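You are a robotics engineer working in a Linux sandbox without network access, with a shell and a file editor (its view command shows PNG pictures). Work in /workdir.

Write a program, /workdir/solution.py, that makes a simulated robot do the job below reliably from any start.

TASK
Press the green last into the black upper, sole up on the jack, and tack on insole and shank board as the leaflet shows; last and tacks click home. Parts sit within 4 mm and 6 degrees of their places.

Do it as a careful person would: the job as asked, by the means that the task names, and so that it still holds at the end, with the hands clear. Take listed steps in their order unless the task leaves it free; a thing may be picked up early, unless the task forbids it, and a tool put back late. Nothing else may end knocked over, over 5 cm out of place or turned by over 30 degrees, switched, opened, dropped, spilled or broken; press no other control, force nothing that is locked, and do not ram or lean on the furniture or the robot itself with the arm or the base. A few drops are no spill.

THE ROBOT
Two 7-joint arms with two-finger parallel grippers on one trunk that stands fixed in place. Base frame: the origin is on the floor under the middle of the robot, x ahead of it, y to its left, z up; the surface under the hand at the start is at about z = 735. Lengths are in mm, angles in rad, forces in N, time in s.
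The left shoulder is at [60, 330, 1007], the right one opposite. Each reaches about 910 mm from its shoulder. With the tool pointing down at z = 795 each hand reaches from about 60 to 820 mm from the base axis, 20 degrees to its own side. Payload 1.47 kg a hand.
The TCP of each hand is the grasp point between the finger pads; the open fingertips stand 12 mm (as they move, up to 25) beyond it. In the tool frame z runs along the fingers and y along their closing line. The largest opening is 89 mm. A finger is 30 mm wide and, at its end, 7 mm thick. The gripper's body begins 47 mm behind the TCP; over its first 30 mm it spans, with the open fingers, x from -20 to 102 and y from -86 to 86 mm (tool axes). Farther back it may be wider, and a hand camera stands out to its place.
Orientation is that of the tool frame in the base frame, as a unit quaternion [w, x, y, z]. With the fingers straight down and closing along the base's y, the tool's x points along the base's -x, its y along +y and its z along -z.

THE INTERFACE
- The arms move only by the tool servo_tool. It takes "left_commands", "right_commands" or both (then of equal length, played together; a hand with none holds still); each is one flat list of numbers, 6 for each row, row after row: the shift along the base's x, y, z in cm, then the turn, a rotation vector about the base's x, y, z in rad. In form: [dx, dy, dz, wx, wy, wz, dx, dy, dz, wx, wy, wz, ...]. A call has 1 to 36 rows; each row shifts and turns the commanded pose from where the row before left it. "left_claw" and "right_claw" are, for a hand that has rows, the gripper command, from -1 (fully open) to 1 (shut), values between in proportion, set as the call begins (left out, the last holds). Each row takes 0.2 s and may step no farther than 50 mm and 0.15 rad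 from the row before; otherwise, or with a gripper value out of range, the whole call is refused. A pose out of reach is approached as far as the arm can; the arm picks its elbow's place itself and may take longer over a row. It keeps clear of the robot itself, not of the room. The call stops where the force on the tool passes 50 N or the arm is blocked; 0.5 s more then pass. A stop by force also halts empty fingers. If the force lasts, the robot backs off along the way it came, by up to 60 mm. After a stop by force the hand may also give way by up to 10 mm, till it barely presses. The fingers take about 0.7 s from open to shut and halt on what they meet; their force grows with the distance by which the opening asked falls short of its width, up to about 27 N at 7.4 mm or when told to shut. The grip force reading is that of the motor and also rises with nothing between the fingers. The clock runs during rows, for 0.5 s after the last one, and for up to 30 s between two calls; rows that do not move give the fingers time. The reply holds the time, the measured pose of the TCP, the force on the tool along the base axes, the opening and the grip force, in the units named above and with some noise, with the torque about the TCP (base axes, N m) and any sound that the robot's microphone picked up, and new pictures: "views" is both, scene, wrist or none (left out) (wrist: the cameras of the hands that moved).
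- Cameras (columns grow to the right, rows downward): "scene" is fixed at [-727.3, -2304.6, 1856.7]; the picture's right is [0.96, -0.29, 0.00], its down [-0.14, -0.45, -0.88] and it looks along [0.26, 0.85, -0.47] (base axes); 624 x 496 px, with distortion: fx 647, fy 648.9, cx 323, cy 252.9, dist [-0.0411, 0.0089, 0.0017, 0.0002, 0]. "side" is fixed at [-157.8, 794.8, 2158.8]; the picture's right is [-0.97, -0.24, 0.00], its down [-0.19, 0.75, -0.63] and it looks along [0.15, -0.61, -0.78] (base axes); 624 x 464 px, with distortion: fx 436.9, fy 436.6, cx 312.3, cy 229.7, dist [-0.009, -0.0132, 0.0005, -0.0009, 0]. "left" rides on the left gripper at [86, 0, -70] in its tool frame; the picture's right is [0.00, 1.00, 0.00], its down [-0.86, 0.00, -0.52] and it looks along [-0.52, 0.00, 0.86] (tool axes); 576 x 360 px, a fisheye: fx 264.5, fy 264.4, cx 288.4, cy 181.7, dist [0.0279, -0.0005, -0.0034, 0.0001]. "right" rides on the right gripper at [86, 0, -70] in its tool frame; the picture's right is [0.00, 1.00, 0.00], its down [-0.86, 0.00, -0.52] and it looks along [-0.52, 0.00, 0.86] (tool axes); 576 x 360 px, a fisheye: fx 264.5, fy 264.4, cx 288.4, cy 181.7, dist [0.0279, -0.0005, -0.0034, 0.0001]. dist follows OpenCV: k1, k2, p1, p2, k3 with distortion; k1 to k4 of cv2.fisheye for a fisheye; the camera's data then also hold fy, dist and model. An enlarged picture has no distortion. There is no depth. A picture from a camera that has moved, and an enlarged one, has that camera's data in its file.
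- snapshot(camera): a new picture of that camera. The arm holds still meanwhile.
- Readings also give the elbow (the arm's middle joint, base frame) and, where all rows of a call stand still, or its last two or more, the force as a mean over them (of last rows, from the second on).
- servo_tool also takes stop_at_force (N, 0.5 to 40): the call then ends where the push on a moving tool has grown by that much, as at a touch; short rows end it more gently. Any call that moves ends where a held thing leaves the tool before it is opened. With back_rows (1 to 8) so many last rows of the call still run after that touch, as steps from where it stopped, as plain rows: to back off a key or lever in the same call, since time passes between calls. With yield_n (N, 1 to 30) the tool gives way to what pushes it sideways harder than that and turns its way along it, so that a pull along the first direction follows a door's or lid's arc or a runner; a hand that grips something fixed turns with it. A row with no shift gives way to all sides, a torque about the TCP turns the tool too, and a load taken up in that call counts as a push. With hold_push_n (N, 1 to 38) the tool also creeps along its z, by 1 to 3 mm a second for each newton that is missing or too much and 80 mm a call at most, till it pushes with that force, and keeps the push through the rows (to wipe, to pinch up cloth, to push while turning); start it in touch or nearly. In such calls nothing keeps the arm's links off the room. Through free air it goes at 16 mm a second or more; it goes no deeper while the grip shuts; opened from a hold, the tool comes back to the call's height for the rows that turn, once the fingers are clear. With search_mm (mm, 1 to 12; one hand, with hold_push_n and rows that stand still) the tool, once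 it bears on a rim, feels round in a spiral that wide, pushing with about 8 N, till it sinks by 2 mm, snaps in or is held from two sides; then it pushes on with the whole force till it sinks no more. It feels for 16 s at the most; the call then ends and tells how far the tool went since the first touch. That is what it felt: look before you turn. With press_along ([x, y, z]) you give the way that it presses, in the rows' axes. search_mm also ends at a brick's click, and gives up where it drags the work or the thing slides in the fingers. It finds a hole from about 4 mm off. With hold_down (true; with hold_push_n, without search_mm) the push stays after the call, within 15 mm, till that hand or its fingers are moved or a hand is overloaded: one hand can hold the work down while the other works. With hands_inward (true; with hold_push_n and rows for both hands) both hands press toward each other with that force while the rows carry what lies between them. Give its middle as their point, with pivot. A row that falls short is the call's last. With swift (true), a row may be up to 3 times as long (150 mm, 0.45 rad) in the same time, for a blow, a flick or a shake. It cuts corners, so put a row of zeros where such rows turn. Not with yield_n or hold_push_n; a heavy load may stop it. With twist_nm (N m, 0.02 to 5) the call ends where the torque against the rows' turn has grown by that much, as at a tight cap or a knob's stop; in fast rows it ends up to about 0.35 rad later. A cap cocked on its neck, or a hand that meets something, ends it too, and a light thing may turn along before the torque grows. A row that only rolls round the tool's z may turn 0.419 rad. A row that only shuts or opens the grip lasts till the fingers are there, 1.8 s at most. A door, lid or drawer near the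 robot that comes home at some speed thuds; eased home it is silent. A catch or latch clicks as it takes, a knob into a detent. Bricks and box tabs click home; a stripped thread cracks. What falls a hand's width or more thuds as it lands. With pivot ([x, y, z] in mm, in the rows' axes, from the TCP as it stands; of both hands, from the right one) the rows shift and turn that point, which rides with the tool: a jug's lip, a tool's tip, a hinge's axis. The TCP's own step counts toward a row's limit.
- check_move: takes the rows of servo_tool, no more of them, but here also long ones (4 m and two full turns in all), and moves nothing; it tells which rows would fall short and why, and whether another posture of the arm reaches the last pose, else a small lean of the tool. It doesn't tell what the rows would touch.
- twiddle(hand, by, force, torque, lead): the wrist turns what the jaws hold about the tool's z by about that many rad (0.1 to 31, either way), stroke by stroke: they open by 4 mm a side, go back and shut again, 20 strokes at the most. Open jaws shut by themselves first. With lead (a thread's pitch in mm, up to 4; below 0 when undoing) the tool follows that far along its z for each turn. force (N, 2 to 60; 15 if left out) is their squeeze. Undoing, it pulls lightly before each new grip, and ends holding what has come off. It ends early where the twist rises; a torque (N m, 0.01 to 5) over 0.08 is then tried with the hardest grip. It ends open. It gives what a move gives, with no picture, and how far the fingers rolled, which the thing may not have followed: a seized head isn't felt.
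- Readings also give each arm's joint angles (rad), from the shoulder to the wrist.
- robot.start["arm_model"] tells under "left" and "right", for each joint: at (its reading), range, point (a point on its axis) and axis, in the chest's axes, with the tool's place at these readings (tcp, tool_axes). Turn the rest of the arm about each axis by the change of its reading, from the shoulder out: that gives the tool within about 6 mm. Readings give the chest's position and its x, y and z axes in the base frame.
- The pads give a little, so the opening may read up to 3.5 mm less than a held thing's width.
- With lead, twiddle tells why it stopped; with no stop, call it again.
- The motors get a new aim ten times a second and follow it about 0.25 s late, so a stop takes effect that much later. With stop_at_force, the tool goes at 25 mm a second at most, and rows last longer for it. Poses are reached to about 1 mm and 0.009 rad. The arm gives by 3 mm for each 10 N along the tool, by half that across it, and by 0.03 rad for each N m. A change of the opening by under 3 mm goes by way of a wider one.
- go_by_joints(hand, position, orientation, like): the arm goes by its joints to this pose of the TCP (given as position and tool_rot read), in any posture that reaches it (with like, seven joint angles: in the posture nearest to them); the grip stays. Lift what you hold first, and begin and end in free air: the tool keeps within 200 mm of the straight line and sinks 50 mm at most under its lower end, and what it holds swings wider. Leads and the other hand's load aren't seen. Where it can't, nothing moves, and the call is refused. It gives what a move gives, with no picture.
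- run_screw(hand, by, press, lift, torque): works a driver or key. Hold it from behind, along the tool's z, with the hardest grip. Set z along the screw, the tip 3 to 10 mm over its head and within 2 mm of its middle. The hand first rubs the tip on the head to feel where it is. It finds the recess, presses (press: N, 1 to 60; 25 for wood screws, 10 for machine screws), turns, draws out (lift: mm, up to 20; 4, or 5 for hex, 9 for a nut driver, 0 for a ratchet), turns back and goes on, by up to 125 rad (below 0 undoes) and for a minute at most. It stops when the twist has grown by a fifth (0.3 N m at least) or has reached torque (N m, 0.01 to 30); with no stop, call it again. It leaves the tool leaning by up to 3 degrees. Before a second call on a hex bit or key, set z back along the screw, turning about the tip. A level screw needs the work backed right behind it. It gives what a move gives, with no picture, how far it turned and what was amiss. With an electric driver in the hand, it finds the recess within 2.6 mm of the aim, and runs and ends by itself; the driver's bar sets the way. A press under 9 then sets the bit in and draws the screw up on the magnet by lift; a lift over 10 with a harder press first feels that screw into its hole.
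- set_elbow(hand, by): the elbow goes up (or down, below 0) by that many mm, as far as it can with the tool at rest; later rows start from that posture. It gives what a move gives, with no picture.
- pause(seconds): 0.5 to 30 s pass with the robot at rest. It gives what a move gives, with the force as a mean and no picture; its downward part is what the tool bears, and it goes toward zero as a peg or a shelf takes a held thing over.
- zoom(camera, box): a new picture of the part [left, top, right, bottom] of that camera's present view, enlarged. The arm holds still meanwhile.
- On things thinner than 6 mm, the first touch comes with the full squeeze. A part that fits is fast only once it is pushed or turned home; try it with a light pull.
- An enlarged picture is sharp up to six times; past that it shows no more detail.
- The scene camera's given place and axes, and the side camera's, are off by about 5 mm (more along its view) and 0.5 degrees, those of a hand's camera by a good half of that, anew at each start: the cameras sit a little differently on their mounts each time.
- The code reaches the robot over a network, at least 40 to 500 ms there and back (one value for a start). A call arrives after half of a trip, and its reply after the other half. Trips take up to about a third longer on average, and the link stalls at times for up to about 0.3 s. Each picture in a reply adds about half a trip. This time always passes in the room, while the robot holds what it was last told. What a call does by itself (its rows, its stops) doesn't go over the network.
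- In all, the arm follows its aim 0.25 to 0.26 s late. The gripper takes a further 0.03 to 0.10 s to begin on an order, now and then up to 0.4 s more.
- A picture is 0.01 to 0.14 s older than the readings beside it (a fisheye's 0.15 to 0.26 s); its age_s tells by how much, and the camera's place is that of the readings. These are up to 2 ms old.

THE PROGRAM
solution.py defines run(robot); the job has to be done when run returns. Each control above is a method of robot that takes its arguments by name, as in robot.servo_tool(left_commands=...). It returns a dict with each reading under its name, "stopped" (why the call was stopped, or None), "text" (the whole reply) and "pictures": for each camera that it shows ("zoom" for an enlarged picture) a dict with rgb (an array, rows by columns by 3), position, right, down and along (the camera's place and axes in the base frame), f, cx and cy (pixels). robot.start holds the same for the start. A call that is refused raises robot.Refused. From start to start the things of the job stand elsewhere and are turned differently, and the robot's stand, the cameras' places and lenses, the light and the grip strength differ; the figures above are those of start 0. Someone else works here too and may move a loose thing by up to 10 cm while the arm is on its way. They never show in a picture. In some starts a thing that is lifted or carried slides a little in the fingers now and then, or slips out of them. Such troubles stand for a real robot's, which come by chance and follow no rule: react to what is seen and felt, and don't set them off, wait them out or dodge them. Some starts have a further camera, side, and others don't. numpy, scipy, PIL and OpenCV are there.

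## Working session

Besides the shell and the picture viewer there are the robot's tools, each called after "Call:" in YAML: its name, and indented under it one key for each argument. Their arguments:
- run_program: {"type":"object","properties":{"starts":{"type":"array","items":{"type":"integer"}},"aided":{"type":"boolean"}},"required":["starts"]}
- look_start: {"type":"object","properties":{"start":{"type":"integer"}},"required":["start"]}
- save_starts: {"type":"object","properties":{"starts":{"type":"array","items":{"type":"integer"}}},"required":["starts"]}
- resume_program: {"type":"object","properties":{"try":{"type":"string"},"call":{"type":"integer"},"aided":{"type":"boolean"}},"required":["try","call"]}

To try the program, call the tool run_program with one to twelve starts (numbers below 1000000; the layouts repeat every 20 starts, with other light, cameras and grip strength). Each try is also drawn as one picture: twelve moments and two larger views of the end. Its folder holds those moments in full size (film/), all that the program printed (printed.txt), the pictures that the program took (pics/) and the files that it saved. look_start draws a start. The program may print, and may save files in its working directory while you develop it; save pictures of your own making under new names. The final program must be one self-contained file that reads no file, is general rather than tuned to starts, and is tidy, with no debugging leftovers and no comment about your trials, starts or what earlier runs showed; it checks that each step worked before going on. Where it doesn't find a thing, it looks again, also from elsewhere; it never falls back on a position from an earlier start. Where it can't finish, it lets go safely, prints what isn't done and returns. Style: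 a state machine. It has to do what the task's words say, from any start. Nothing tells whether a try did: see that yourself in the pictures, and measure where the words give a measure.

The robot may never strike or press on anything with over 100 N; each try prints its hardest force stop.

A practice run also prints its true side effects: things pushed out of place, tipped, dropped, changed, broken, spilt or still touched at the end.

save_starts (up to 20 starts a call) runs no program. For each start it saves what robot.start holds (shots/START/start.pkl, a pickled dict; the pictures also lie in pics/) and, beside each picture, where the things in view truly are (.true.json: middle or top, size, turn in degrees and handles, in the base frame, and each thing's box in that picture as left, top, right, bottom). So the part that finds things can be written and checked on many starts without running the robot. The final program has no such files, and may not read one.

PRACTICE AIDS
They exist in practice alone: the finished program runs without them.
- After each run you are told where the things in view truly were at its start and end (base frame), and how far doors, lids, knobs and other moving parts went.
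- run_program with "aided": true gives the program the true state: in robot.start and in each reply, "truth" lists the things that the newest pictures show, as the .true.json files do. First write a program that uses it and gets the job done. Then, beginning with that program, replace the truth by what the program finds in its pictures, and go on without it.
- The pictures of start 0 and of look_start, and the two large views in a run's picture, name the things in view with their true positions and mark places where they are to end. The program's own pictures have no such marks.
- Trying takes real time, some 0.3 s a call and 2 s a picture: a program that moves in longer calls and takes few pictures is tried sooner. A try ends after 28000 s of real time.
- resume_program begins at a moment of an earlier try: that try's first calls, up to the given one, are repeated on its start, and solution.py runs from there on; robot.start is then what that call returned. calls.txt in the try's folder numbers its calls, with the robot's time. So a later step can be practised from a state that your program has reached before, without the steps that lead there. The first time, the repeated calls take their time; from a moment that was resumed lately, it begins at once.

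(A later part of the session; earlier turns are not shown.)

```bash
cd /workdir && cat src/40_job.py | sed -n 420,850p
```

```text
                break
            tool = seat @ Pose(spot + tip_reach(0) * Z, DOWNWARD)
            arm = self.worker if self.worker.posture(tool) is not None else self.worker.other
            arm.other.park()
            arm.claw(0)
            arm.carry(tool.shifted(50 * Z))
            arm.press(tool.shifted(-12 * Z), self.latches)
            arm.glide(tool.shifted(60 * Z), step=20)
        for arm in self.cell.arms:
            arm.claw(OPEN)

    def press_last(self):
        seat = self.jack @ SEAT_ON_JACK
        self.press_home(seat)
        self.seat = self.measure_holes(LAST_HOLES, seat)
        if self.seat is None or self.cell.clicks < self.latches and self.seat.p[2] > seat.p[2] + 2:
            raise Trouble("the last has not gone home")
        return self.finished()

    # -- insole and shank board

    def find_sheet(self, sheet, arm):
        for rough in self.places(sheet):
            views = arm.look(rough @ sheet.points.mean(0), 145, 260, ABOVE, arm.beside(30))
            score, pose = sheet.pattern.search(views[0], rough.p, 45, heading(rough.R[:, 0]), 24)
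            sightings = sight_holes(views, pose, sheet.holes, 10) if score > 0.6 else []
            pose = fit_holes(sightings, pose, len(sheet.holes) + 1, rise=15, tilt=2)
            if pose is not None:
                return pose
        raise Trouble(f"the {sheet.name} is not where it was seen")

    def room_at_sheet(self, pose):
        return self.room_for(pose @ self.part.grip, self.part.width + 16, pose.p[2] - THICK)

    def pick_sheet(self):
        """Takes the sheet by its edges with a light squeeze, the fingertips a little below it."""
        sheet, arm = self.part, self.worker
        arm.other.park()
        pose = self.find_sheet(sheet, arm)
        if self.room_at_sheet(pose) < 1:
            self.seen[sheet] = pose
            return State.SLIDE_SHEET
        tool = pose @ sheet.grip
        arm.claw(sheet.width + 16)
        arm.travel(tool.shifted(60 * Z))
        if arm.feel(tool.shifted(14 * Z), 5, step=15):
            raise Trouble(f"the hand met something on its way to the {sheet.name}")
        if find_hole(arm.picture(pose.p, 22), pose.p, 3) is None:
            raise Trouble(f"the {sheet.name} has been moved")
        if not arm.feel(tool, 2, step=3):
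            arm.trim(tool)
        elif arm.pose.p[2] > tool.p[2] + 4:
            raise Trouble(f"the fingers met something on their way to the {sheet.name}")
        arm.take(sheet, pose, sheet.width - 5)
        arm.rise(30, step=10)
        arm.rise(max(40, self.seat.p[2] + 60 - arm.pose.p[2] + tip_reach(arm.gap)), step=30)
        return State.LAY_SHEET

    def slide_sheet(self):
        """Draws a sheet that has fallen too close to the jack back along the rails, with shut fingers resting on it."""
        sheet, arm, pose = self.part, self.worker, self.seen[self.part]
        middle = pose @ sheet.points.mean(0)
        away = np.sign(middle[1] - self.jack.p[1]) * Y
        shifts = [by * away for by in range(15, 70, 5) if self.room_at_sheet(pose.shifted(by * away)) > 14]
        tips = (Pose(middle + 10 * away, turn(X, -lean * away[1])) for lean in (0, 12, 24))
        tools = [tool for tool in (tip @ Pose(tip_reach(0) * Z, DOWNWARD) for tip in tips)
                 if self.room_for(tool, 0, middle[2]) > 8]
        if not shifts or not tools:
            raise Trouble(f"the fingers cannot get at the {sheet.name}")
        arm.claw(0)
        arm.travel(tools[0] @ Pose(-60 * Z))
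        if arm.feel(tools[0] @ Pose(-15 * Z), 5, step=15) or not arm.feel(tools[0] @ Pose(5 * Z), 2, step=2):
            raise Trouble(f"the fingers did not come down on the {sheet.name}")
        if (arm.pose @ arm.skin(1))[:, 2].min() < BENCH + PLATE:
            raise Trouble(f"the {sheet.name} lies below the rails")
        arm.play(arm.line(arm.pose.shifted(shifts[0]), step=4), hold_push_n=2)
        arm.glide(arm.pose @ Pose(-80 * Z), step=20)
        arm.claw(OPEN)
        self.seen[sheet] = pose.shifted(shifts[0])
        self.troubles[sheet] += 1
        return State.PICK_SHEET if self.troubles[sheet] < PATIENCE else State.GIVE_UP

    def lay_sheet(self):
        """Brings the sheet's holes over those of the last and lets go, the fingertips just clear of the shoe."""
        sheet, arm, goal = self.part, self.holder, self.seat @ self.part.on_seat
        held = arm.grip.held
        arm.carry(goal.shifted(45 * Z) @ held.inv)
        arm.other.aim(goal @ [-10, 0, 0], 260, arm.other.beside(55))
        arm.glide(goal.shifted(16 * Z) @ held.inv, step=15)
        for leeway in (12, 3, 3, 3):
            pose = arm.pose @ held
            sightings = sight_holes([arm.other.picture(pose @ [-10, 0, 0], 105)], pose, sheet.holes, leeway)
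            for hole in sheet.holes[:2]:
                sightings += sight_holes([arm.picture(pose @ hole, 16 + leeway)], pose, [hole], leeway)
            pose = fit_holes(sightings, pose, 3, rise=2, tilt=2)
            if pose is None:
                raise Trouble(f"the {sheet.name} cannot be made out in the hand")
            held = arm.pose.inv @ pose
            if leeway < 12 and np.linalg.norm((pose @ sheet.holes - goal @ sheet.holes)[:, :2], axis=1).max() < 0.7:
                break
            arm.trim(goal.shifted(4 * Z) @ held.inv)
        arm.release(arm.gap + 3)
        arm.claw(arm.gap + 9)
        arm.rise(60)
        arm.claw(OPEN)
        return State.CHECK_SHEET

    def check_sheet(self):
        sheet, goal = self.part, self.seat @ self.part.on_seat
        self.press_home(self.seat)
        pose = self.measure_holes(sheet.holes, goal)
        if pose is None:
            raise Trouble(f"the holes of the {sheet.name} do not show where they should")
        miss = np.linalg.norm((pose @ sheet.holes - goal @ sheet.holes)[:, :2], axis=1).max()
        if miss > 2.5:
            self.seen[sheet] = pose
            raise Trouble(f"the {sheet.name} lies {miss:.1f} mm off")
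        if sheet is INSOLE:  # the pins must pass its holes and those of the last, so what follows aims between them
            self.seat = self.seat.nudged(np.r_[pose.p - goal.p, rotvec(pose.R @ goal.R.T)] * [1, 1, 0, 0, 0, 1] / 2)
        return self.finished()

    # -- tacks

    def driven(self, spot):
        heads = [self.seat @ tack.hole + HEAD / 2 * Z for tack in TACKS if tack not in self.todo]
        return any(np.linalg.norm(head - spot) < 11 for head in heads)

    def by_jack(self, spots, margin=0):
        return self.blocks["plate"][0].distance(np.atleast_2d(spots)) < 40 + margin

    def loose_heads(self):
        """The spots that may be loose tacks; while the jack is being cleared, only those close to it."""
        return [p for p in self.heads if not self.driven(p) and (self.part is not STRAYS or self.by_jack(p))]

    def measure_tack(self, arm, spot, plan):
        """The pose of a loose tack from the present view and from its least screened sides; or None."""
        def screened(azimuth):
            return plan.screen(azimuth) + plan.screen(azimuth + 180) / 2 + abs(azimuth - 120 * arm.side) / 1000

        views = [arm.picture(spot, 42)]
        for azimuth in sorted(range(-180, 180, 45), key=screened)[:5]:
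            if arm.aim(spot, 230, [(30, azimuth)]):
                views.append(arm.picture(spot, 48))
                for earlier in views[:-1]:
                    tack = fit_tack([earlier, views[-1]], spot, 22)
                    if tack is not None and not self.driven(tack @ SPOOL.middle):
                        return tack
        return None

    def find_tack(self):
        """Looks closely at one spot: first from above, which also shows what stands round the tack."""
        if not self.views:
            self.look_round()
        if not self.loose_heads():
            if self.part is STRAYS:
                return self.finished()
            raise Trouble("no loose tack is in sight")
        spot = self.loose_heads()[0]
        self.heads = [p for p in self.heads if p is not spot]
        self.blocks.pop("relief", None)
        for arm in self.cell.nearer(spot):
            arm.other.park()
            arm.claw(OPEN)
            if arm.aim(spot, 230, ABOVE):
                break
        else:
            return State.FIND_TACK
        wide = arm.picture(spot, 135)
        head = find_head(wide, spot, 70)
        if head is None:
            return State.FIND_TACK
        spot = wide.on_plane(head[0], spot)
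        if angle(wide.pose.p - spot, Z) > 8 and arm.aim(spot, 230, ABOVE):
            wide = arm.picture(spot, 135)
        plan = Plan([wide], np.r_[spot[:2], BENCH], 130, 0.6)
        tack = self.measure_tack(arm, spot, plan)
        if tack is None:
            return State.FIND_TACK
        floor = (tack @ SPOOL.middle)[2] - FLANGE
        if floor < BENCH + 4:
            floor, self.blocks["relief"] = BENCH, plan.relief(wide, tack, on_mat=True)
        elif self.blocks["plate"][0].distance(tack.p[None])[0] < 10:
            floor = BENCH + PLATE if floor < BENCH + 30 else floor
        elif floor < BENCH + 30 and not stands(tack):
            self.blocks["relief"] = plan.relief(wide, tack, on_mat=False)
        self.tack = tack, floor
        return State.PICK_TACK

    def room_for(self, tool, opening, floor=BENCH, without=()):
        """How far the hand stays from everything but the floor under its fingertips."""
        points = tool @ hand_points(int(opening))
        without += tuple(name for name, over in (("bench", -9), ("plate", 9), ("shoe", 99)) if floor > BENCH + over)
        room = self.cell.distance(points[points[:, 2] < floor + 26], without).min()
        return room if room < 1 else self.cell.distance(points, without).min()

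    def choose_way(self, tack, floor):
        """The best grip for which there is room, with the arm for it and its posture over the tack; or None.

        After troubles the choice is a little random, so that the same one is not made over and over.
        """
        def cost(way):
            chance = np.random.rand() * self.troubles[self.part] / 3
            return way.cost - 10 * (way.ready and self.part is not STRAYS) + chance

        best = np.inf, None
        onward = [self.jack @ SEAT_ON_JACK @ Pose(self.part.hole + 35 * Z, DOWNWARD)] if stands(tack) else []
        for least, way in sorted(((cost(way), way) for way in tack_ways(tack, floor)), key=first):
            if least >= best[0]:
                break
            room = self.room_for(way.tool, way.opening, floor)
            room = room if room < 1.2 else min(room, self.room_for(way.tool, way.width, floor) + 0.5, 4)
            if room >= 1.2 and least + 4 - room < best[0]:
                found = self.hover(way.tool, *onward) or self.hover(way.tool)
                best = (least + 4 - room, (way, *found)) if found else best
        return best[1]

    def hover(self, *tools):
        """An arm that can be at these poses and above them, with its posture over the first; or None."""
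        for arm in self.cell.nearer(tools[0].p):
            postures = [arm.posture(tool.shifted(70 * Z)) for tool in tools]
            if all(joints is not None and arm.follow([tool], joints) for tool, joints in zip(tools, postures)):
                return arm, postures[0]
        return None

    def pick_tack(self):
        """Takes the tack so that it can be driven or, failing that, so that it can be laid somewhere better."""
        tack, floor = self.tack
        choice, middle = self.choose_way(tack, floor), tack @ SPOOL.middle
        if choice is None:
            raise Trouble("the fingers cannot get at the tack")
        way, arm, joints = choice
        arm.other.park()
        arm.claw(way.opening)
        arm.travel(way.tool.shifted(70 * Z), joints)
        arm.glide(way.tool.shifted(26 * Z), step=15)
        arm.trim(way.tool.shifted(26 * Z))
        sight = np.linspace(middle, arm.pose @ CAMERA.p, 40)[3:]
        if self.cell.distance(sight, ["bench", "shoe"]).min() > 1 and not find_head(arm.picture(middle, 25), middle, 6):
            raise Trouble("the tack has been moved")
        self.blocks.pop("relief", None)
        if stands(tack):
            arm.feel(way.tool, 2, step=3)
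        elif arm.feel(way.tool.shifted(-2.5 * Z), 2, step=3):
            arm.rise(0.5 + tip_reach(way.width) - tip_reach(way.opening))
        if arm.pose.p[2] > way.tool.p[2] + 4.5:
            raise Trouble("the fingers met something on their way to the tack")
        arm.take(self.part, tack, 0)
        if way.ready:
            arm.grip.held.p[1] = 0
        arm.rise(30, step=10)
        self.heads = [p for p in self.heads if np.linalg.norm((p - middle)[:2]) > 14]
        if self.part is STRAYS or not way.ready:
            return State.MOVE_TACK
        arm.rise(90)
        return State.DRIVE_TACK

    def bare_spots(self, near):
        """Places on the mat for a tack, best first: roomy, back from the edges, in easy reach and near to a point."""
        room = ndimage.distance_transform_edt(self.plan.mat) * self.plan.grain
        spots, room = self.plan.points[room > 22] + FLANGE * Z, room[room > 22]
        room = np.minimum(room, self.cell.distance(spots, ["bench"]) - 10)
        room = np.minimum(room, cdist(spots, self.heads + [near]).min(1) - 15)
        far = np.maximum(np.abs(np.linalg.norm(spots[:, :2], axis=1) - 540) - 180, 0)
        inset = np.minimum(self.plan.inset(spots), 80)
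        worth = np.minimum(room, 42) + inset / 4 - np.linalg.norm(spots - near, axis=1) / 30 - far / 6
        worth[(room < 22) | self.by_jack(spots, 8)] = -np.inf
        while np.isfinite(worth).any():
            spot = spots[worth.argmax()]
            worth[np.linalg.norm(spots - spot, axis=1) < 25] = -np.inf
            yield spot

    def move_tack(self):
        """Lays the tack on a bare part of the bench, turned so that it can be taken ready for driving."""
        arm = self.holder
        held, source = arm.grip.held, arm.grip.source
        for spot, yaw in itertools.product(itertools.islice(self.bare_spots(source.p), 60), (180, 135, 225, 90, 270)):
            tack = tack_pose(spot, turn(Z, yaw) @ X)
            R = turn(Z, yaw - heading(source.R[:, 0])) @ (source @ held.inv).R
            tool = Pose(np.r_[(tack.p - R @ held.p)[:2], BENCH - (arm.skin(1) @ R[2]).min()], R)
            again = next(tack_ways(tack, BENCH)).tool
            if (min(self.room_for(tool, arm.gap + 14), self.room_for(again, 26, without=(UPPER, LAST))) > 8
                    and arm.posture(tool) is not None and arm.reaches(tool.shifted(50 * Z), 10) is not None
                    and self.hover(again)):
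                break
        else:
            raise Trouble("there is no bare place for the tack")
        arm.carry_low(tool.shifted(50 * Z))
        arm.glide(tool.shifted(20 * Z), step=20)
        arm.set_down(tool.shifted(-3 * Z), arm.gap + 14)
        self.heads.insert(0, spot)
        self.troubles[self.part] += 0.5
        return State.FIND_TACK if self.troubles[self.part] < PATIENCE else State.GIVE_UP

    def drive_tack(self):
        """Brings the pin over its hole, as both cameras see them, and pushes the tack home."""
        arm, expected = self.holder, self.seat @ self.part.hole
        held, hole, aim = arm.grip.held, expected, expected
        upright = held.R[2, 0] > 0.7

        def over(spot, height):
            return Pose(spot + height * Z - R @ (held @ (PIN * X)), R)

        arm.other.park()
        for azimuth in arm.side * (np.array([0, 20, -20, 40, -40]) + (20 if upright else 90)):
            R = pin_down(held, azimuth)
            joints = arm.reaches(over(hole, 50), 12)
            if joints is not None and arm.follow([over(hole, -PIN)], joints):
                break
        else:
            raise Trouble("the hand cannot get over the hole")
        arm.carry(over(hole, 50), joints)
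        sides = [sorted((azimuth + by, azimuth - by), key=lambda a: np.cos(np.radians(a))) for by in (115, 135, 90, 60)]
        arm.glide(over(hole, 18), step=15)
        if not arm.other.aim(hole + 10 * Z, 210, [(tilt, a) for tilt in (60, 50) for pair in sides for a in pair]):
            raise Trouble("the other camera cannot get a view of the hole")
        arm.feel(over(hole, 7), 2, step=3)
        for _ in range(5):
            views = [arm.picture(hole + 12 * Z, 24), arm.other.picture(hole + 12 * Z, 26)]
            held = fit_held_tack(views, arm.pose, held)
            pixels = {view: find_hole(view, hole, 4.5) for view in views}
            views = [view for view in views if pixels[view] is not None]
            if held is None or not views:
                raise Trouble("the pin or its hole cannot be made out")
            hole = triangulate(views, map(pixels.get, views), hole)
            aim = hole + np.clip((expected - hole) / 2, -0.8, 0.8) * [1, 1, 0]
            askew = angle(arm.pose.R @ held.R[:, 0], -Z)
            if askew > 20:
                raise Trouble("the tack has turned in the fingers")
            if askew < 6 and np.linalg.norm((arm.pose @ held @ (PIN * X) - aim)[:2]) < 0.7:
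                break
            R = R if askew < 6 else pin_down(held, azimuth)
            arm.trim(over(aim, 6))
        self.sink(arm, arm.pose.shifted((over(aim, -PIN).p[2] - arm.pose.p[2]) * Z), heading(expected - hole))
        self.seat = self.seat.shifted((arm.pose @ held @ (PIN * X) - expected) * [1, 1, 0])
        arm.release(28)
        arm.glide(arm.pose @ Pose(-45 * Z), step=15)
        arm.rise(50)
        self.blocks[self.part] = [Block(Pose(hole), (-7, 7), (-7, 7), (0, 18))]
        return State.PRESS_TACK

    def sink(self, arm, home, toward):
        """Pushes the tack down to its home. Where the pin is stopped it feels for the hole round about."""
        ring = [turn(Z, toward + by) @ X * 1.7 for by in (0, 60, -60, 120, -120, 180)]
        for shift in ring + [0 * X]:
            arm.feel(arm.pose.shifted((home.p[2] - 2 - arm.pose.p[2]) * Z), 4, step=2.5)
            short = arm.pose.p[2] - home.p[2]
            if short < 5:
                return arm.press(arm.pose.shifted(-(short + 7) * Z), self.latches)
            arm.rise(3)
            arm.trim(home.shifted(shift + (short + 3) * Z))
        raise Trouble("the pin does not find its hole")

    def misplaced(self, tacks):
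        """Those of these tacks whose heads are not seen sitting on their sheet."""
        arm = self.worker
        arm.other.park()
        views = arm.look(self.seat @ [-10, 0, 10], 115, 240, ABOVE, arm.beside(45))
        arm.park()

        def sits(middle):
            heads = [find_head(view, middle, 14) for view in views]
            if len(views) < 2 or not all(heads):
                return False
            return np.linalg.norm(triangulate(views, map(first, heads), middle) - middle) < 5

        return [tack for tack in tacks if not sits(self.seat @ tack.hole + HEAD / 2 * Z)]

    def press_tack(self):
        """A tack that has clicked is home. One that has not is pressed on its head and then looked at."""
        self.press_home(self.seat)
        if self.cell.clicks < self.latches and self.misplaced([self.part]):
            del self.blocks[self.part]
            raise Trouble(f"the {self.part.name} has not gone home")
        return self.finished()

    # -- the end

    def inspect(self):
        """Sees that the tacks' heads sit on their sheets, and takes the hands away."""
        self.press_home(self.seat)
        misplaced = self.misplaced(TACKS)
        if misplaced and self.cell.clicks < self.latches:
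            self.todo = misplaced
            raise Trouble("a tack has come out")
        seated = len(TACKS) - len(misplaced)
        print(f"{self.cell.clicks} of {self.latches} clicks heard, {seated} tacks seen in their places")
        return State.DONE

    def recover(self):
        """Draws the hands back. A hand that still holds its part tries again; otherwise the part is looked for anew."""
        self.troubles[self.part] += 1
        self.blocks.pop("relief", None)
        if self.troubles[self.part] > PATIENCE or self.cell.reply["time_s"] > LATEST:
            return State.GIVE_UP
        for arm in self.cell.arms:
            if not arm.grip or not arm.holds():
                arm.withdraw()
        arm = self.holder
        if arm is None:
            self.views, self.seen = [], {}
            return State.CHECK_JACK if isinstance(self.part, Shoe) else State.NEXT
        with contextlib.suppress(Trouble):
            arm.rise(40)
        arm.other.park()
        if isinstance(self.part, Shoe):
            return self.with_shoe(arm)
        return State.LAY_SHEET if isinstance(self.part, Sheet) else State.MOVE_TACK

    def give_up(self):
        """Says what is left, puts down what is held and takes the hands away."""
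        print("not done:", ", ".join(part.name for part in self.todo) or "the last look")
        for arm in self.cell.arms:
            if arm.grip:
                R = frame(arm.pose.R[:, 0], -Z) if arm.pose.R[2, 2] < -0.5 else DOWNWARD
                level = BENCH - (arm.skin(1) @ R[2]).min()
                spots = itertools.chain([arm.grip.source.p], self.bare_spots(arm.pose.p))
                tools = (Pose([x, y, level], R) for x, y, _ in spots)
                with contextlib.suppress(Trouble, StopIteration):
                    tool = next(tool for tool in tools if arm.reaches(tool.shifted(45 * Z), 15) is not None)
                    arm.travel(tool.shifted(120 * Z))
                    arm.set_down(tool.shifted(-5 * Z), OPEN)
                arm.release(OPEN)
            with contextlib.suppress(Trouble):
                arm.park()
        return State.DONE


def run(robot):
    Job(robot).run()
```

```bash
cd /workdir && sed -n 100,184p src/21_sight.py; sed -n 215,369p src/30_arm.py
```

```text
                score = score + cv2.filter2D(plan, -1, turned, borderType=cv2.BORDER_CONSTANT) / len(plans)
            score = np.where(allowed, score, -1)
            if score.max() > found[0]:
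                found = float(score.max()), Pose(points[np.unravel_index(score.argmax(), score.shape)], turn(Z, yaw))
        return found

    def search(self, view, near, span, yaw=0.0, swing=180.0):
        """The best match (0 to 1) and its pose, at the level of the point near and within span of it."""
        score, pose = self.best(view, near, span, 4.0, yaw + np.arange(-swing, swing + 1, 6.0))
        if score < 0.25:
            return score, pose
        return self.best(view, pose.p, 7, 1.0, heading(pose.R[:, 0]) + np.arange(-4, 4.1, 1.0))


def find_hole(view, point, leeway=3.0, radius=2.0):
    """The pixel of the middle of the hole that lies in a level face near the point, or None."""
    grain = radius / 6
    points = level_grid(point, leeway + 3.5 * radius, grain)
    pixels = view.project(points)
    patch = sample(cv2.GaussianBlur(view.rgb, (0, 0), max(0.5, 0.5 * grain * view.scale(point))), pixels)
    contrast = np.linalg.norm(np.log((patch + 8.0) / (cv2.medianBlur(patch, 33) + 8.0)), axis=-1).astype(np.float32)
    away = np.hypot(*np.mgrid[-11:12, -11:12])
    inside, around = away < 5.5, (away > 8) & (away < 11)
    score = cv2.filter2D(np.minimum(contrast, 0.6), -1, inside / inside.sum() - around / around.sum())
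    score[(np.linalg.norm(points - point, axis=-1) > leeway) | ~view.shows(pixels, 2 * radius * view.scale(point))] = 0
    if score.max() < 0.2:
        return None
    middle = points[np.unravel_index(score.argmax(), score.shape)]
    for _ in range(4):
        away = np.linalg.norm(points - middle, axis=-1) / radius
        level = max(np.percentile(contrast[away < 0.7], 20), 0.15)
        weight = np.clip(2 * contrast / level - 0.5, 0, 1) * (away < 1.6) + 1e-9
        middle = (points * weight[..., None]).sum((0, 1)) / weight.sum()
    return view.project(middle) if 0.55 < np.sqrt(weight.sum() / np.pi) / 6 < 1.45 else None


def solve(misses, leeway, slack):
    """The small step, within about the leeway, that makes the misses least; those far over the slack count little."""
    leeway, step = np.array(leeway, float), np.zeros(len(leeway))
    for wide in (30, 10, 5, 3, 2, 2, 2):
        miss = misses(step)
        J = np.column_stack([(misses(step + 1e-5 * e) - miss) / 1e-5 for e in np.eye(len(step))])
        w = 1 / slack**2 / (1 + (miss / slack / wide) ** 2) ** 2
        step = step - np.linalg.solve(J.T * w @ J + np.diag(leeway**-2), J.T * w @ miss + step / leeway**2)
    return step


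def hole_misses(sightings, pose, mount=None):
    """How far (mm) a part's holes are from where they were seen. A sighting is a view, a hole and its pixel."""
    return np.concatenate([(view.project(pose @ hole, mount and view.given @ mount) - pixel) / view.scale(pose.p)
                           for view, hole, pixel in sightings])


def sight_holes(views, pose, holes, leeway):
    found = [(view, hole, find_hole(view, pose @ hole, leeway)) for view in views for hole in holes]
    return [(view, hole, pixel) for view, hole, pixel in found
            if pixel is not None and not hidden_by(view, view.hands)[int(pixel[1]), int(pixel[0])]]


def fit_holes(sightings, pose, least, rise, tilt):
    """The pose that fits the sighted holes, or at least so many of them; or None.

    It may rise (mm) and tilt (degrees) by about so much.
    """
    leeway = np.r_[10, 10, rise, np.radians([tilt, tilt, 10])]
    for count in range(len(sightings), least - 1, -1):
        fits = []
        for some in itertools.combinations(sightings, count):
            fit = pose.nudged(solve(lambda step: hole_misses(some, pose.nudged(step)), leeway, 0.25))
            fits.append((np.abs(hole_misses(some, fit)).max(), fit))
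        miss, fit = min(fits, key=first)
        if miss < (1.2 if count == len(sightings) else 0.8):
            return fit
    return None


def fit_mount(sightings, poses):
    """The correction to a hand camera's given place, from the holes of level parts, and the usual miss."""
    def misses(step):
        mount, moves = Pose().nudged(step[:6]), step[6:].reshape(-1, 4)
        return np.concatenate([hole_misses(seen, pose.nudged(np.r_[move[:3], 0, 0, move[3]]), mount)
                               for seen, pose, move in zip(sightings, poses, moves)])

    step = solve(misses, [4, 4, 8, 0.01, 0.01, 0.01] + [15, 15, 0.5, 0.1] * len(poses), 0.25)
    return Pose().nudged(step[:6]), float(np.percentile(np.abs(misses(step)), 85))
        if self.feel(lowest, 2, step=4):
            self.rise(0.5)
        self.release(gap)
        self.rise(90)

    def withdraw(self):
        """Lets go and backs out along the fingers, if they may be close to something."""
        self.release(max(self.gap, self.asked) + 12)
        if self.clearance(self.joints) < 30:
            self.play(self.line(self.pose @ Pose(-80 * Z), step=20))

    def press(self, goal, clicks):
        """Pushes toward the goal, harder each time, till so many things have clicked home."""
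        for force in (5, 10, 16, 24):
            if self.cell.clicks >= clicks or not self.feel(goal, force, step=3 if force > 5 else 5):
                break

    def route(self, goal, joints, margin):
        """Postures from here to the goal whose connections keep clear: direct, or by way of drawn-back ones."""
        here = self.joints
        least = min(margin, self.clearance(here) - 1, self.clearance(joints) - 1)

        def free(a, b):
            count = int(np.abs(b - a).max() / 0.09) + 2
            floor = min(self.forward(a)[0].p[2], self.forward(b)[0].p[2]) - 45
            return all(self.forward(q)[0].p[2] > floor and self.clearance(q) > least for q in np.linspace(a, b, count))

        def drawn_back(pose, start):
            shifts = 60 * Z, [-30, 0, 130], [-80, 0, 200], -80 * pose.R[:, 2], [0, 110 * self.side, 60]
            postures = (self.inverse(pose.shifted(shift), start) for shift in shifts)
            return [start] + [q for q in postures if q is not None and free(start, q)]

        if free(here, joints):
            return [joints]
        outs, ins, home = drawn_back(self.pose, here), drawn_back(goal, joints), self.posture(self.home)
        chains = itertools.chain(
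            ([a, b] for a, b in itertools.product(outs, ins) if free(a, b)),
            ([a, home, b] for a in outs if free(a, home) for b in ins if free(home, b)))
        chain = next(chains, None)
        return chain and [q for q in chain if q is not here and q is not joints] + [joints]

    def travel(self, goal, joints=None):
        """A long move, by the joints, that keeps clear of the room and the other arm."""
        joints = self.posture(goal) if joints is None else joints
        free = joints is not None and self.clearance(joints) > -4
        route = free and (self.route(goal, joints, 20) or self.route(goal, joints, 8))
        if not route:
            raise Trouble(f"the {self.name} arm has no way to {np.round(goal.p)}")
        for q in route:
            self.leap(q, goal if q is joints else None)

    def leap(self, joints, pose=None, splits=2):
        """One move by the joints, or several shorter ones if the robot finds no way for it."""
        pose = pose or self.forward(joints)[0]
        try:
            reply = self.cell.call("go_by_joints", hand=self.name, position=pose.p.tolist(), like=joints.tolist(),
                                   orientation=np.roll(Rotation.from_matrix(pose.R).as_quat(), 1).tolist())
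        except Refusal:
            if not splits:
                raise
            self.leap((self.joints + joints) / 2, None, splits - 1)
            self.leap(joints, pose, splits - 1)
        else:
            if reply["stopped"] or self.pose.off(pose)[0] > 10:
                raise Trouble(f"the {self.name} arm was stopped on its way ({reply['stopped']})")

    def sweep(self, goal, joints):
        """Poses along the straight line to the goal, which turn as the hand would on its way to this posture."""
        count = int(max(self.pose.off(goal)[0] / 25, np.abs(joints - self.joints).sum() / 0.13)) + 2
        places, postures = np.linspace(self.pose.p, goal.p, count), np.linspace(self.joints, joints, count)
        return [Pose(p, self.forward(q)[0].R) for p, q in zip(places[1:-1], postures[1:-1])] + [goal]

    def straight_way(self, goal, joints):
        """Poses along the straight line to the goal, if the arm can follow them and keeps clear; else None."""
        for poses in [self.line(goal, step=25, swing=0.1)] + ([] if joints is None else [self.sweep(goal, joints)]):
            path = self.follow(poses, self.joints)
            room = path and self.ease(path[-1]) > 0.12 and [self.clearance(q) for q in [self.joints] + path]
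            if room and min(room) > min(20.0, room[0] - 1, room[-1] - 1):
                return poses
        return None

    def carry(self, goal, joints=None):
        """A long move with a load: straight and smooth if that is free, else by the joints."""
        joints = self.posture(goal) if joints is None else joints
        stopped = self.play(self.straight_way(goal, joints) or [])
        if stopped:
            raise Trouble(f"the {self.name} arm was stopped on its way ({stopped})")
        if max(self.pose.off(goal)) > 6:
            self.travel(goal, joints)

    def carry_low(self, goal):
        """Brings the load to the goal, or over it, at the lowest level that is free: so it cannot fall far."""
        for _ in range(4):
            self.rise(max(goal.p[2] - self.pose.p[2], 25))
            over = goal.shifted((self.pose.p[2] - goal.p[2]) * Z)
            if self.straight_way(over, self.posture(over)):
                return self.carry(over)
        return self.carry(goal)

    def reaches(self, goal, margin=-np.inf):
        """The posture for a pose, if the arm can take it up with this much room round it; else None."""
        joints = self.posture(goal)
        return joints if joints is not None and self.clearance(joints) > margin else None

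    @property
    def home(self):
        return Pose([360, 1.15 * self.pivots[0][1], 1060], DOWNWARD)

    def park(self):
        if self.pose.off(self.home)[0] > 20:
            if not self.other.grip and not self.route(self.home, self.posture(self.home), 20):
                with contextlib.suppress(Trouble):
                    self.other.travel(self.other.home)
            self.travel(self.home)

    # -- the hand's camera

    def picture(self, target, radius):
        """An enlarged picture of a ball round the target."""
        if not self.cell.still:
            self.cell.call("pause", seconds=0.5)
        self.lens = self.lens or self.cell.call("snapshot", camera=self.name)["pictures"][self.name]
        whole = View(self.lens, self.pose @ CAMERA, self.mount)
        half = int(np.clip(radius * whole.scale(target), 24, 175))
        u, v = (int(c) for c in np.clip(whole.project(target), half, np.array(whole.rgb.shape[1::-1]) - half))
        reply = self.cell.call("zoom", camera=self.name, box=[u - half, v - half, u + half, v + half])
        hands = [self.pose @ solid for solid in in_the_way(self.gap)]
        hands += [self.other.pose @ solid for solid in hand_solids(self.other.gap)]
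        return View(reply["pictures"]["zoom"], self.pose @ CAMERA, self.mount, self.mat, hands)

    def aim(self, target, distance, directions, rolls=(0, 45, -45, 90, -90, 135, -135, 180)):
        """Brings the camera so far from the target, in the first of the directions that can be taken up.

        A direction is a tilt from straight above and the azimuth toward which it tilts. Returns whether it could.
        """
        for (tilt, azimuth), roll in itertools.product(directions, rolls):
            R = turn(turn(Z, azimuth) @ Y, tilt) @ turn(Z, roll) @ DOWNWARD @ turn(Y, CAMERA_TILT)
            pose = Pose(target - R @ (CAMERA.p + distance * CAMERA.R[:, 2]), R)
            joints = self.reaches(pose, 22.0)
            if joints is not None and self.route(pose, joints, 20.0):
                with contextlib.suppress(Refusal):
                    self.travel(pose, joints)
                    return True
        return False

    def beside(self, tilt):
        """Directions from the arm's own side, with about this tilt."""
        return [(tilt + by, azimuth * self.side) for azimuth in (90, 120, 150) for by in (0, -12, 12) if tilt + by < 85]

    def look(self, target, radius, distance, *choices):
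        """One picture for each list of directions from which the camera can see the target; at least one."""
        views = [self.picture(target, radius) for directions in choices if self.aim(target, distance, directions)]
        if not views:
            raise Trouble(f"the {self.name} camera cannot get a view of {np.round(target)}")
        return views
```

```bash
cd /workdir && grep -n "" runs/047_start48/log.txt | sed -n '/LAY_SHEET/,$p' | awk 'NR>=1' | grep -n -i "shank\|n2\|n3\|n4\|fit_holes" | head -30; cat dev/base.py | head -60; cat dev/dbg.py | head -120
```

```text
2:70:   [214] fit_holes n5 [409.1 203.1 878.2] r[ 0.1 -0.  -3.7] miss [0.  0.1 0.1 0.6 0.1]
3:71:   [222] fit_holes n5 [411.3 205.  866.5] r[-0.5  0.1  0.2] miss [0.1 0.1 0.1 0.7 0.3]
4:72:   [229] fit_holes n5 [410.7 205.4 866.8] r[0.1 0.2 0.1] miss [0.1 0.1 0.1 0.5 0.1]
6:74:   [240] fit_holes n6 [410.9 205.  862. ] r[ 0.   0.1 -0.1] miss [0.2 0.4 0.1 0.3 0.  0.5]
9:77:240 t480 PICK_SHEET shank board
10:78:   [248] fit_holes n4 [413.2 -34.3 751.8] r[ 0.  -0.   1.2] miss [0.3 0.3 0.2 0.1]
12:80:   truth shank board [364.0, -35.0, 750.0] 1.0 0
13:81:260 t513 LAY_SHEET shank board
14:82:   [268] fit_holes n2 None miss None
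15:83:>> LAY_SHEET: the shank board cannot be made out in the hand
16:84:268 t523 RECOVER shank board
17:85:271 t530 LAY_SHEET shank board
18:86:   [279] fit_holes n2 None miss None
19:87:>> LAY_SHEET: the shank board cannot be made out in the hand
20:88:279 t537 RECOVER shank board
21:89:282 t544 LAY_SHEET shank board
22:90:   [290] fit_holes n2 None miss None
23:91:>> LAY_SHEET: the shank board cannot be made out in the hand
24:92:290 t551 RECOVER shank board
25:93:293 t558 LAY_SHEET shank board
26:94:   [301] fit_holes n2 None miss None
27:95:>> LAY_SHEET: the shank board cannot be made out in the hand
28:96:301 t566 RECOVER shank board
29:97:304 t573 LAY_SHEET shank board
30:98:   [312] fit_holes n2 None miss None
31:99:>> LAY_SHEET: the shank board cannot be made out in the hand
32:100:312 t580 RECOVER shank board
33:101:315 t587 LAY_SHEET shank board
34:102:   [323] fit_holes n2 None miss None
35:103:>> LAY_SHEET: the shank board cannot be made out in the hand
import pickle,glob,json,sys
import numpy as np
np.set_printoptions(precision=2,suppress=True,linewidth=200)
for _f in sorted(glob.glob('/workdir/src/*.py')): exec(compile(open(_f).read(),_f,'exec'))
def load(f): return pickle.load(open(f,'rb'))
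def mount6(c): return Pose(c[:3],spin(c[3:6]))
def grid(ims,cols,sc=1,out='/workdir/tmp/m.png'):
    ims=[cv2.resize(i,None,fx=sc,fy=sc,interpolation=cv2.INTER_AREA if sc<1 else cv2.INTER_CUBIC) for i in ims]
    H=max(i.shape[0] for i in ims);W=max(i.shape[1] for i in ims)
    ims=[cv2.copyMakeBorder(i,0,H-i.shape[0],0,W-i.shape[1],0) for i in ims]
    while len(ims)%cols: ims.append(np.zeros_like(ims[0]))
    cv2.imwrite(out,np.vstack([np.hstack(ims[i:i+cols]) for i in range(0,len(ims),cols)])[...,::-1])
def gam(rgb,g=.7): return (255*(rgb/255.)**g).astype(np.uint8)
def dots(im,uv,col=(255,0,0),r=1):
    for u in np.asarray(uv).reshape(-1,2):
        if np.abs(u).max()<1e4: cv2.circle(im,(int(round(u[0]*16)),int(round(u[1]*16))),int(r*16),col,-1,cv2.LINE_AA,4)
def qR(q): return Rotation.from_quat([q[1],q[2],q[3],q[0]]).as_matrix()
def tool(c,h): return Pose(c[h+'_position'],qR(c[h+'_tool_rot']))
def lv(run,n):
    f=glob.glob('/workdir/runs/%03d_*/v%04d.pkl'%(run,n))[0] if isinstance(run,int) else run
    d=load(f); v=View.__new__(View); v.__dict__.update(d); v.tones=None; v.mat=d.get('mat'); v.rgb=cv2.imdecode(d['rgb'],1); v.given=Pose(*d['given']); v.pose=Pose(*d['pose']); v.hands=[Pose(*v.tools[v.arm][:2])@k for k in in_the_way(v.tools[v.arm][2])] if len(v.hands)==16 else v.hands; return v
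def lvs(run,start='*',tag=None):
    V=[lv(f,0) for f in sorted(glob.glob('/workdir/runs/%03d_start%s/v[0-9][0-9][0-9][0-9].pkl'%(run,start)))]
    for a in('left','right'):
        W=[v for v in V if v.arm==a and v.mat is None]
        m=mat_tones(W[:3]) if W else None
        for v in W: v.mat=m
    return [v for v in V if tag is None or v.tag==tag]
def lab(im,t): im=np.ascontiguousarray(im); cv2.putText(im,str(t),(4,22),0,.8,(255,255,0),2); return im
def ps(P): return '%s r%s'%(P.p.round(1),np.degrees(rotvec(P.R)).round(1))
def psu(P): return '%s r%s'%(P.p.round(1),np.degrees(rotvec(P.R@DOWNWARD)).round(1))
DATA=[(17,1),(17,2),(17,3),(18,0),(18,6),(18,10),(18,15),(18,19),(18,12)]
def TT(v,n,i=0):
    t=v.truth[n][i]; return Pose(t['centre'],turn(Z,t['yaw']))
def cal(r,s,tag=None):
    M=load('/workdir/tmp/mounts.pkl'); V=lvs(r,s,tag)
    for v in V: v.pose=v.given@Pose(*M[r,s,v.arm])
    return V

def T6(t):
    "true tack pose (frame under head, x along pin)"
    e=np.radians(t['tilt']-90); a=np.radians(t['yaw']+90); d=np.array([np.cos(e)*np.cos(a),np.cos(e)*np.sin(a),np.sin(e)])
    return np.array(t['centre'],float),d
def pviews(name):
    "views of a final-build try, by call number (no mount correction)"
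    d='/workdir/runs/'+name; Zc=[int(l.split()[0]) for l in open(d+'/calls.txt') if l.split()[3]=='zoom']; V={}
    for n,f in zip(Zc,sorted(glob.glob(d+'/pics/*zoom*.png'))):
        j=json.load(open(f[:-3]+'json')); j['rgb']=np.ascontiguousarray(cv2.imread(f)[...,::-1])
        P=Pose(j['position'],Rotation.from_matrix(np.c_[j['right'],j['down'],j['along']]).as_matrix())
        V[n]=View(j,P,Pose(),None,[P@CAMERA.inv@k for k in in_the_way(OPEN)]); V[n].n=n
    W=list(V.values()); V['left'],V['right']=mat_tones(W[:3]),mat_tones(W[3:6])
    for v in W: v.mat=V['left']
    return V


# ---- development only
import os as _os, pickle as _pk, traceback as _tb, time as _tm
np.set_printoptions(precision=1,suppress=True,linewidth=200)
import builtins as _b
def _log(*a):
    with open('log.txt','a') as f: _b.print(*a,file=f)
def print(*a):
    _log('>>',*a)
    if not str(a[0]).startswith('done:'): _b.print('[%d]'%_n[0],*a)
_n=[0]; _truth={}; _tag=['']; _job=[None]
_call=Cell.call; _wall={}; _t0=_tm.time()
def _logged(self,control,**a):
    _n[0]+=1
    t0=_tm.time(); s0=self.reply['time_s']
    try: r=_call(self,control,**a); _w=_wall.setdefault(control,[0,0,0]); _w[0]+=1; _w[1]+=_tm.time()-t0; _w[2]+=self.reply['time_s']-s0
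    except Trouble as e: _n[0]-=1; _log('   [%d]'%_n[0],str(e)[:200],*([np.round(getattr(self,a['hand']).joints,2).tolist(),np.round(a['like'],2).tolist()] if 'like' in a else [])); raise
    if r.get('truth') is not None and r.get('pictures'):
        seen={}
        for t in r['truth']: seen.setdefault(t['name'],[]).append(t)
        _truth.update(seen)
    snd=[l for l in r['text'].split('\n') if l.startswith('heard')]
    st=r['stopped'] or ''
    if 'as much as was asked' in st: st='touch %s'%[h.pose.p for h in self.arms if h.name+'_commands' in a][0]
    if st or snd: _log('   [%d]'%_n[0],st[:120],*snd)
    return r
Cell.call=_logged
_pic=Arm.picture
def _saved(self,*a,**k):
    v=_pic(self,*a,**k); v.n=_n[0]; v.tag=_tag[0]; v.arm=self.name
    v.tools={h.name:(h.pose.p,h.pose.R,h.gap) for h in(self,self.other)}; v.truth=dict(_truth)
    d=dict(v.__dict__); d['tones']=None; d['given']=(v.given.p,v.given.R); d['pose']=(v.pose.p,v.pose.R); d['rgb']=cv2.imencode('.png',v.rgb)[1]
    _pk.dump(d,open('v%04d.pkl'%_n[0],'wb')); return v
Arm.picture=_saved
def ps(P): return 'None' if P is None else '%s r%s'%(P.p.round(1),np.degrees(rotvec(P.R)).round(1))
def psu(P): return '%s r%s'%(P.p.round(1),np.degrees(rotvec(P.R@DOWNWARD)).round(1))
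def tr(*names):
    for n in names:
        for t in _truth.get(n,[]): _log('   truth',n,t['centre'],t['yaw'],t['tilt'])
_NAMES={'upper':'moulded upper','last':'tack-holed last','insole':'punched insole','shank board':'shank board'}
def _spy(name,fmt):
    f=globals()[name]
    def g(*a,**k):
        r=f(*a,**k); s=fmt(r,*a)
        if s: _log('   [%d] %s'%(_n[0],name),s)
        return r
    globals()[name]=g
_spy('fit_shape',lambda r,s,*a: None if s is SPOOL else '%.2f mid %s %s'%(r[0],r[1]@s.middle,(ps if r[1].R[2,2]>-.5 else psu)(r[1])))
_spy('fit_holes',lambda r,s,*a: 'n%d %s miss %s'%(len(s),ps(r),r and np.abs(hole_misses(s,r)).reshape(-1,2).max(1)))
_spy('fit_mount',lambda r,s,*a: 'n%s %s miss %.2f'%([len(x) for x in s],ps(r[0]),r[1]))
_spy('fit_tack',lambda r,*a: 'None' if r is None else 'head %s az %.0f el %.0f'%(r@SPOOL.middle,heading(r.R[:,0]),np.degrees(np.arcsin(r.R[2,0]))))
_spy('fit_held_tack',lambda r,v,t,*a: 'None' if r is None else 'tip %s in tool %s askew %.1f'%(t@r@(PIN*X),r@(PIN*X),angle(t.R@r.R[:,0],-Z)))
_spy('triangulate',lambda r,*a: str(r) if _tag[0]=='DRIVE_TACK' else None)
_take=Arm.take
def _took(self,*a):
    try: _take(self,*a)
    finally: _log('   [%d] take'%_n[0],self.name,self.pose.p,'gap %.1f asked %.1f'%(self.gap,self.asked))
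Arm.take=_took
_carry=Arm.carry
def _carried(self,*a):
    n=_n[0]; _carry(self,*a)
    if _tag[0] in('DRIVE_TACK','MOVE_TACK','TURN_SHOE','SEAT_SHOE'): _log('   [%d] carried in %d calls'%(_n[0],_n[0]-n),np.round(self.joints,1).tolist(),'room %.0f'%self.clearance(self.joints))
Arm.carry=_carried
def _enc(o):
    if isinstance(o,(Pose,Block,Prism,Plan,View)): return ('obj',type(o).__name__,{k:_enc(v) for k,v in o.__dict__.items() if k!='tones'})
    if isinstance(o,(Shoe,Sheet,Tack)): return ('part',o.name)
    if isinstance(o,Arm): return ('arm',o.name)
    if isinstance(o,Grip): return ('grip',[_enc(x) for x in o])
    if isinstance(o,dict): return ('dict',[(_enc(k),_enc(v)) for k,v in o.items()])
    if isinstance(o,(list,tuple)): return ('list',[_enc(x) for x in o])
    return ('raw',o)
def _dec(e,job):
    if e[0]=='obj':
        C=globals()[e[1]]; o=C.__new__(C); o.__dict__.update({k:_dec(v,job) for k,v in e[2].items()}); o.tones=None; return o
    if e[0]=='part': return [p for p in(STRAYS,UPPER,LAST,INSOLE,SHANK,*TACKS) if p.name==e[1]][0]
    if e[0]=='arm': return getattr(job,e[1])
    if e[0]=='grip': return Grip(*[_dec(x,job) for x in e[1]])
    if e[0]=='dict': return {_dec(k,job):_dec(v,job) for k,v in e[1]}
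    if e[0]=='list': return [_dec(x,job) for x in e[1]]
    return e[1]
def _wrap(name):
    f=getattr(Job,name.lower())
    def g(self):
        _tag[0]=name; _job[0]=self
        if name!='NEXT': _log('%d t%.0f %s'%(_n[0],self.cell.reply['time_s'],name),self.part.name if self.part else '')
        if name!='NEXT' and _n[0] and not _os.path.exists('s%04d.bin'%_n[0]):
            st={k:getattr(self,k) for k in('todo','uncalibrated','rounds','heads','seen','jack','seat','tack')}
            st['blocks']={k:v for k,v in self.blocks.items() if k not in('jack','plate')}
            st['arms']=[(a.mount,a.grip,a.asked) for a in self.cell.arms]; st['mats']=[a.mat for a in self.cell.arms]; st['state']=name; st['heard']=self.cell.clicks; st['readings']=[(a.joints,a.pose,a.gap) for a in self.cell.arms]
            st['mat']=None if self.plan is None else np.packbits(self.plan.mat)
            import zlib; open('s%04d.bin'%_n[0],'wb').write(zlib.compress(_pk.dumps(_enc(st))))
        try: return f(self)
        except Trouble: raise
        except Exception: _log(_tb.format_exc()[-900:]); raise
        finally:
            if name.startswith(('CHECK','PRESS_LAST','PICK_S','SEAT','TURN')) and self.part: tr(*[_NAMES[p.name] for p in(UPPER,LAST,INSOLE,SHANK) if p.name==_was[0]])
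            _was[0]=self.part.name if self.part else ''
    setattr(Job,name.lower(),g)
_was=['']
for _s in State:
    if _s is not State.DONE: _wrap(_s.name)
def resume(robot,blob,n,state=None,stop=None):
    import zlib,base64
    job=Job(robot); st=_dec(_pk.loads(zlib.decompress(base64.b64decode(blob))),job); _n[0]=n
    for k in('todo','uncalibrated','rounds','heads','seen','jack','seat','tack'): setattr(job,k,st[k])
    job.blocks.update(st['blocks']); job.blocks.update(jack_blocks(job.jack)); job.cell.still=False; job.cell.clicks=st.get('heard',0)
    for a,(m,g,k) in zip(job.cell.arms,st['arms']): a.mount,a.grip,a.asked=m,g,k
    for a,m in zip(job.cell.arms,st.get('mats',[np.array([5,-.16,-.1])]*2)): a.mat=m
    P=Plan.__new__(Plan); P.middle=np.array([560,0,BENCH]); P.grain=4.; P.points=level_grid(P.middle,620,4.); P.mat=np.unpackbits(st['mat'])[:311*311].reshape(311,311)>0
    job.plan=P
    if isinstance(job.part,Tack): job.views=[None]
    first_state=getattr(job,(state or st['state']).lower()); job.survey=first_state
    if stop: setattr(job,stop.lower(),lambda:State.DONE)
    job.run()
_run=Job.run
def _timed(self):
    try: _run(self)
    finally: open('timing.txt','w').write('start %s wall %.0f cpu %.0f %s'%(_tm.strftime('%H:%M:%S',_tm.gmtime(_t0)),_tm.time()-_t0,_tm.process_time(),{k:np.round(v).tolist() for k,v in _wall.items()}))
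Job.run=_timed
```

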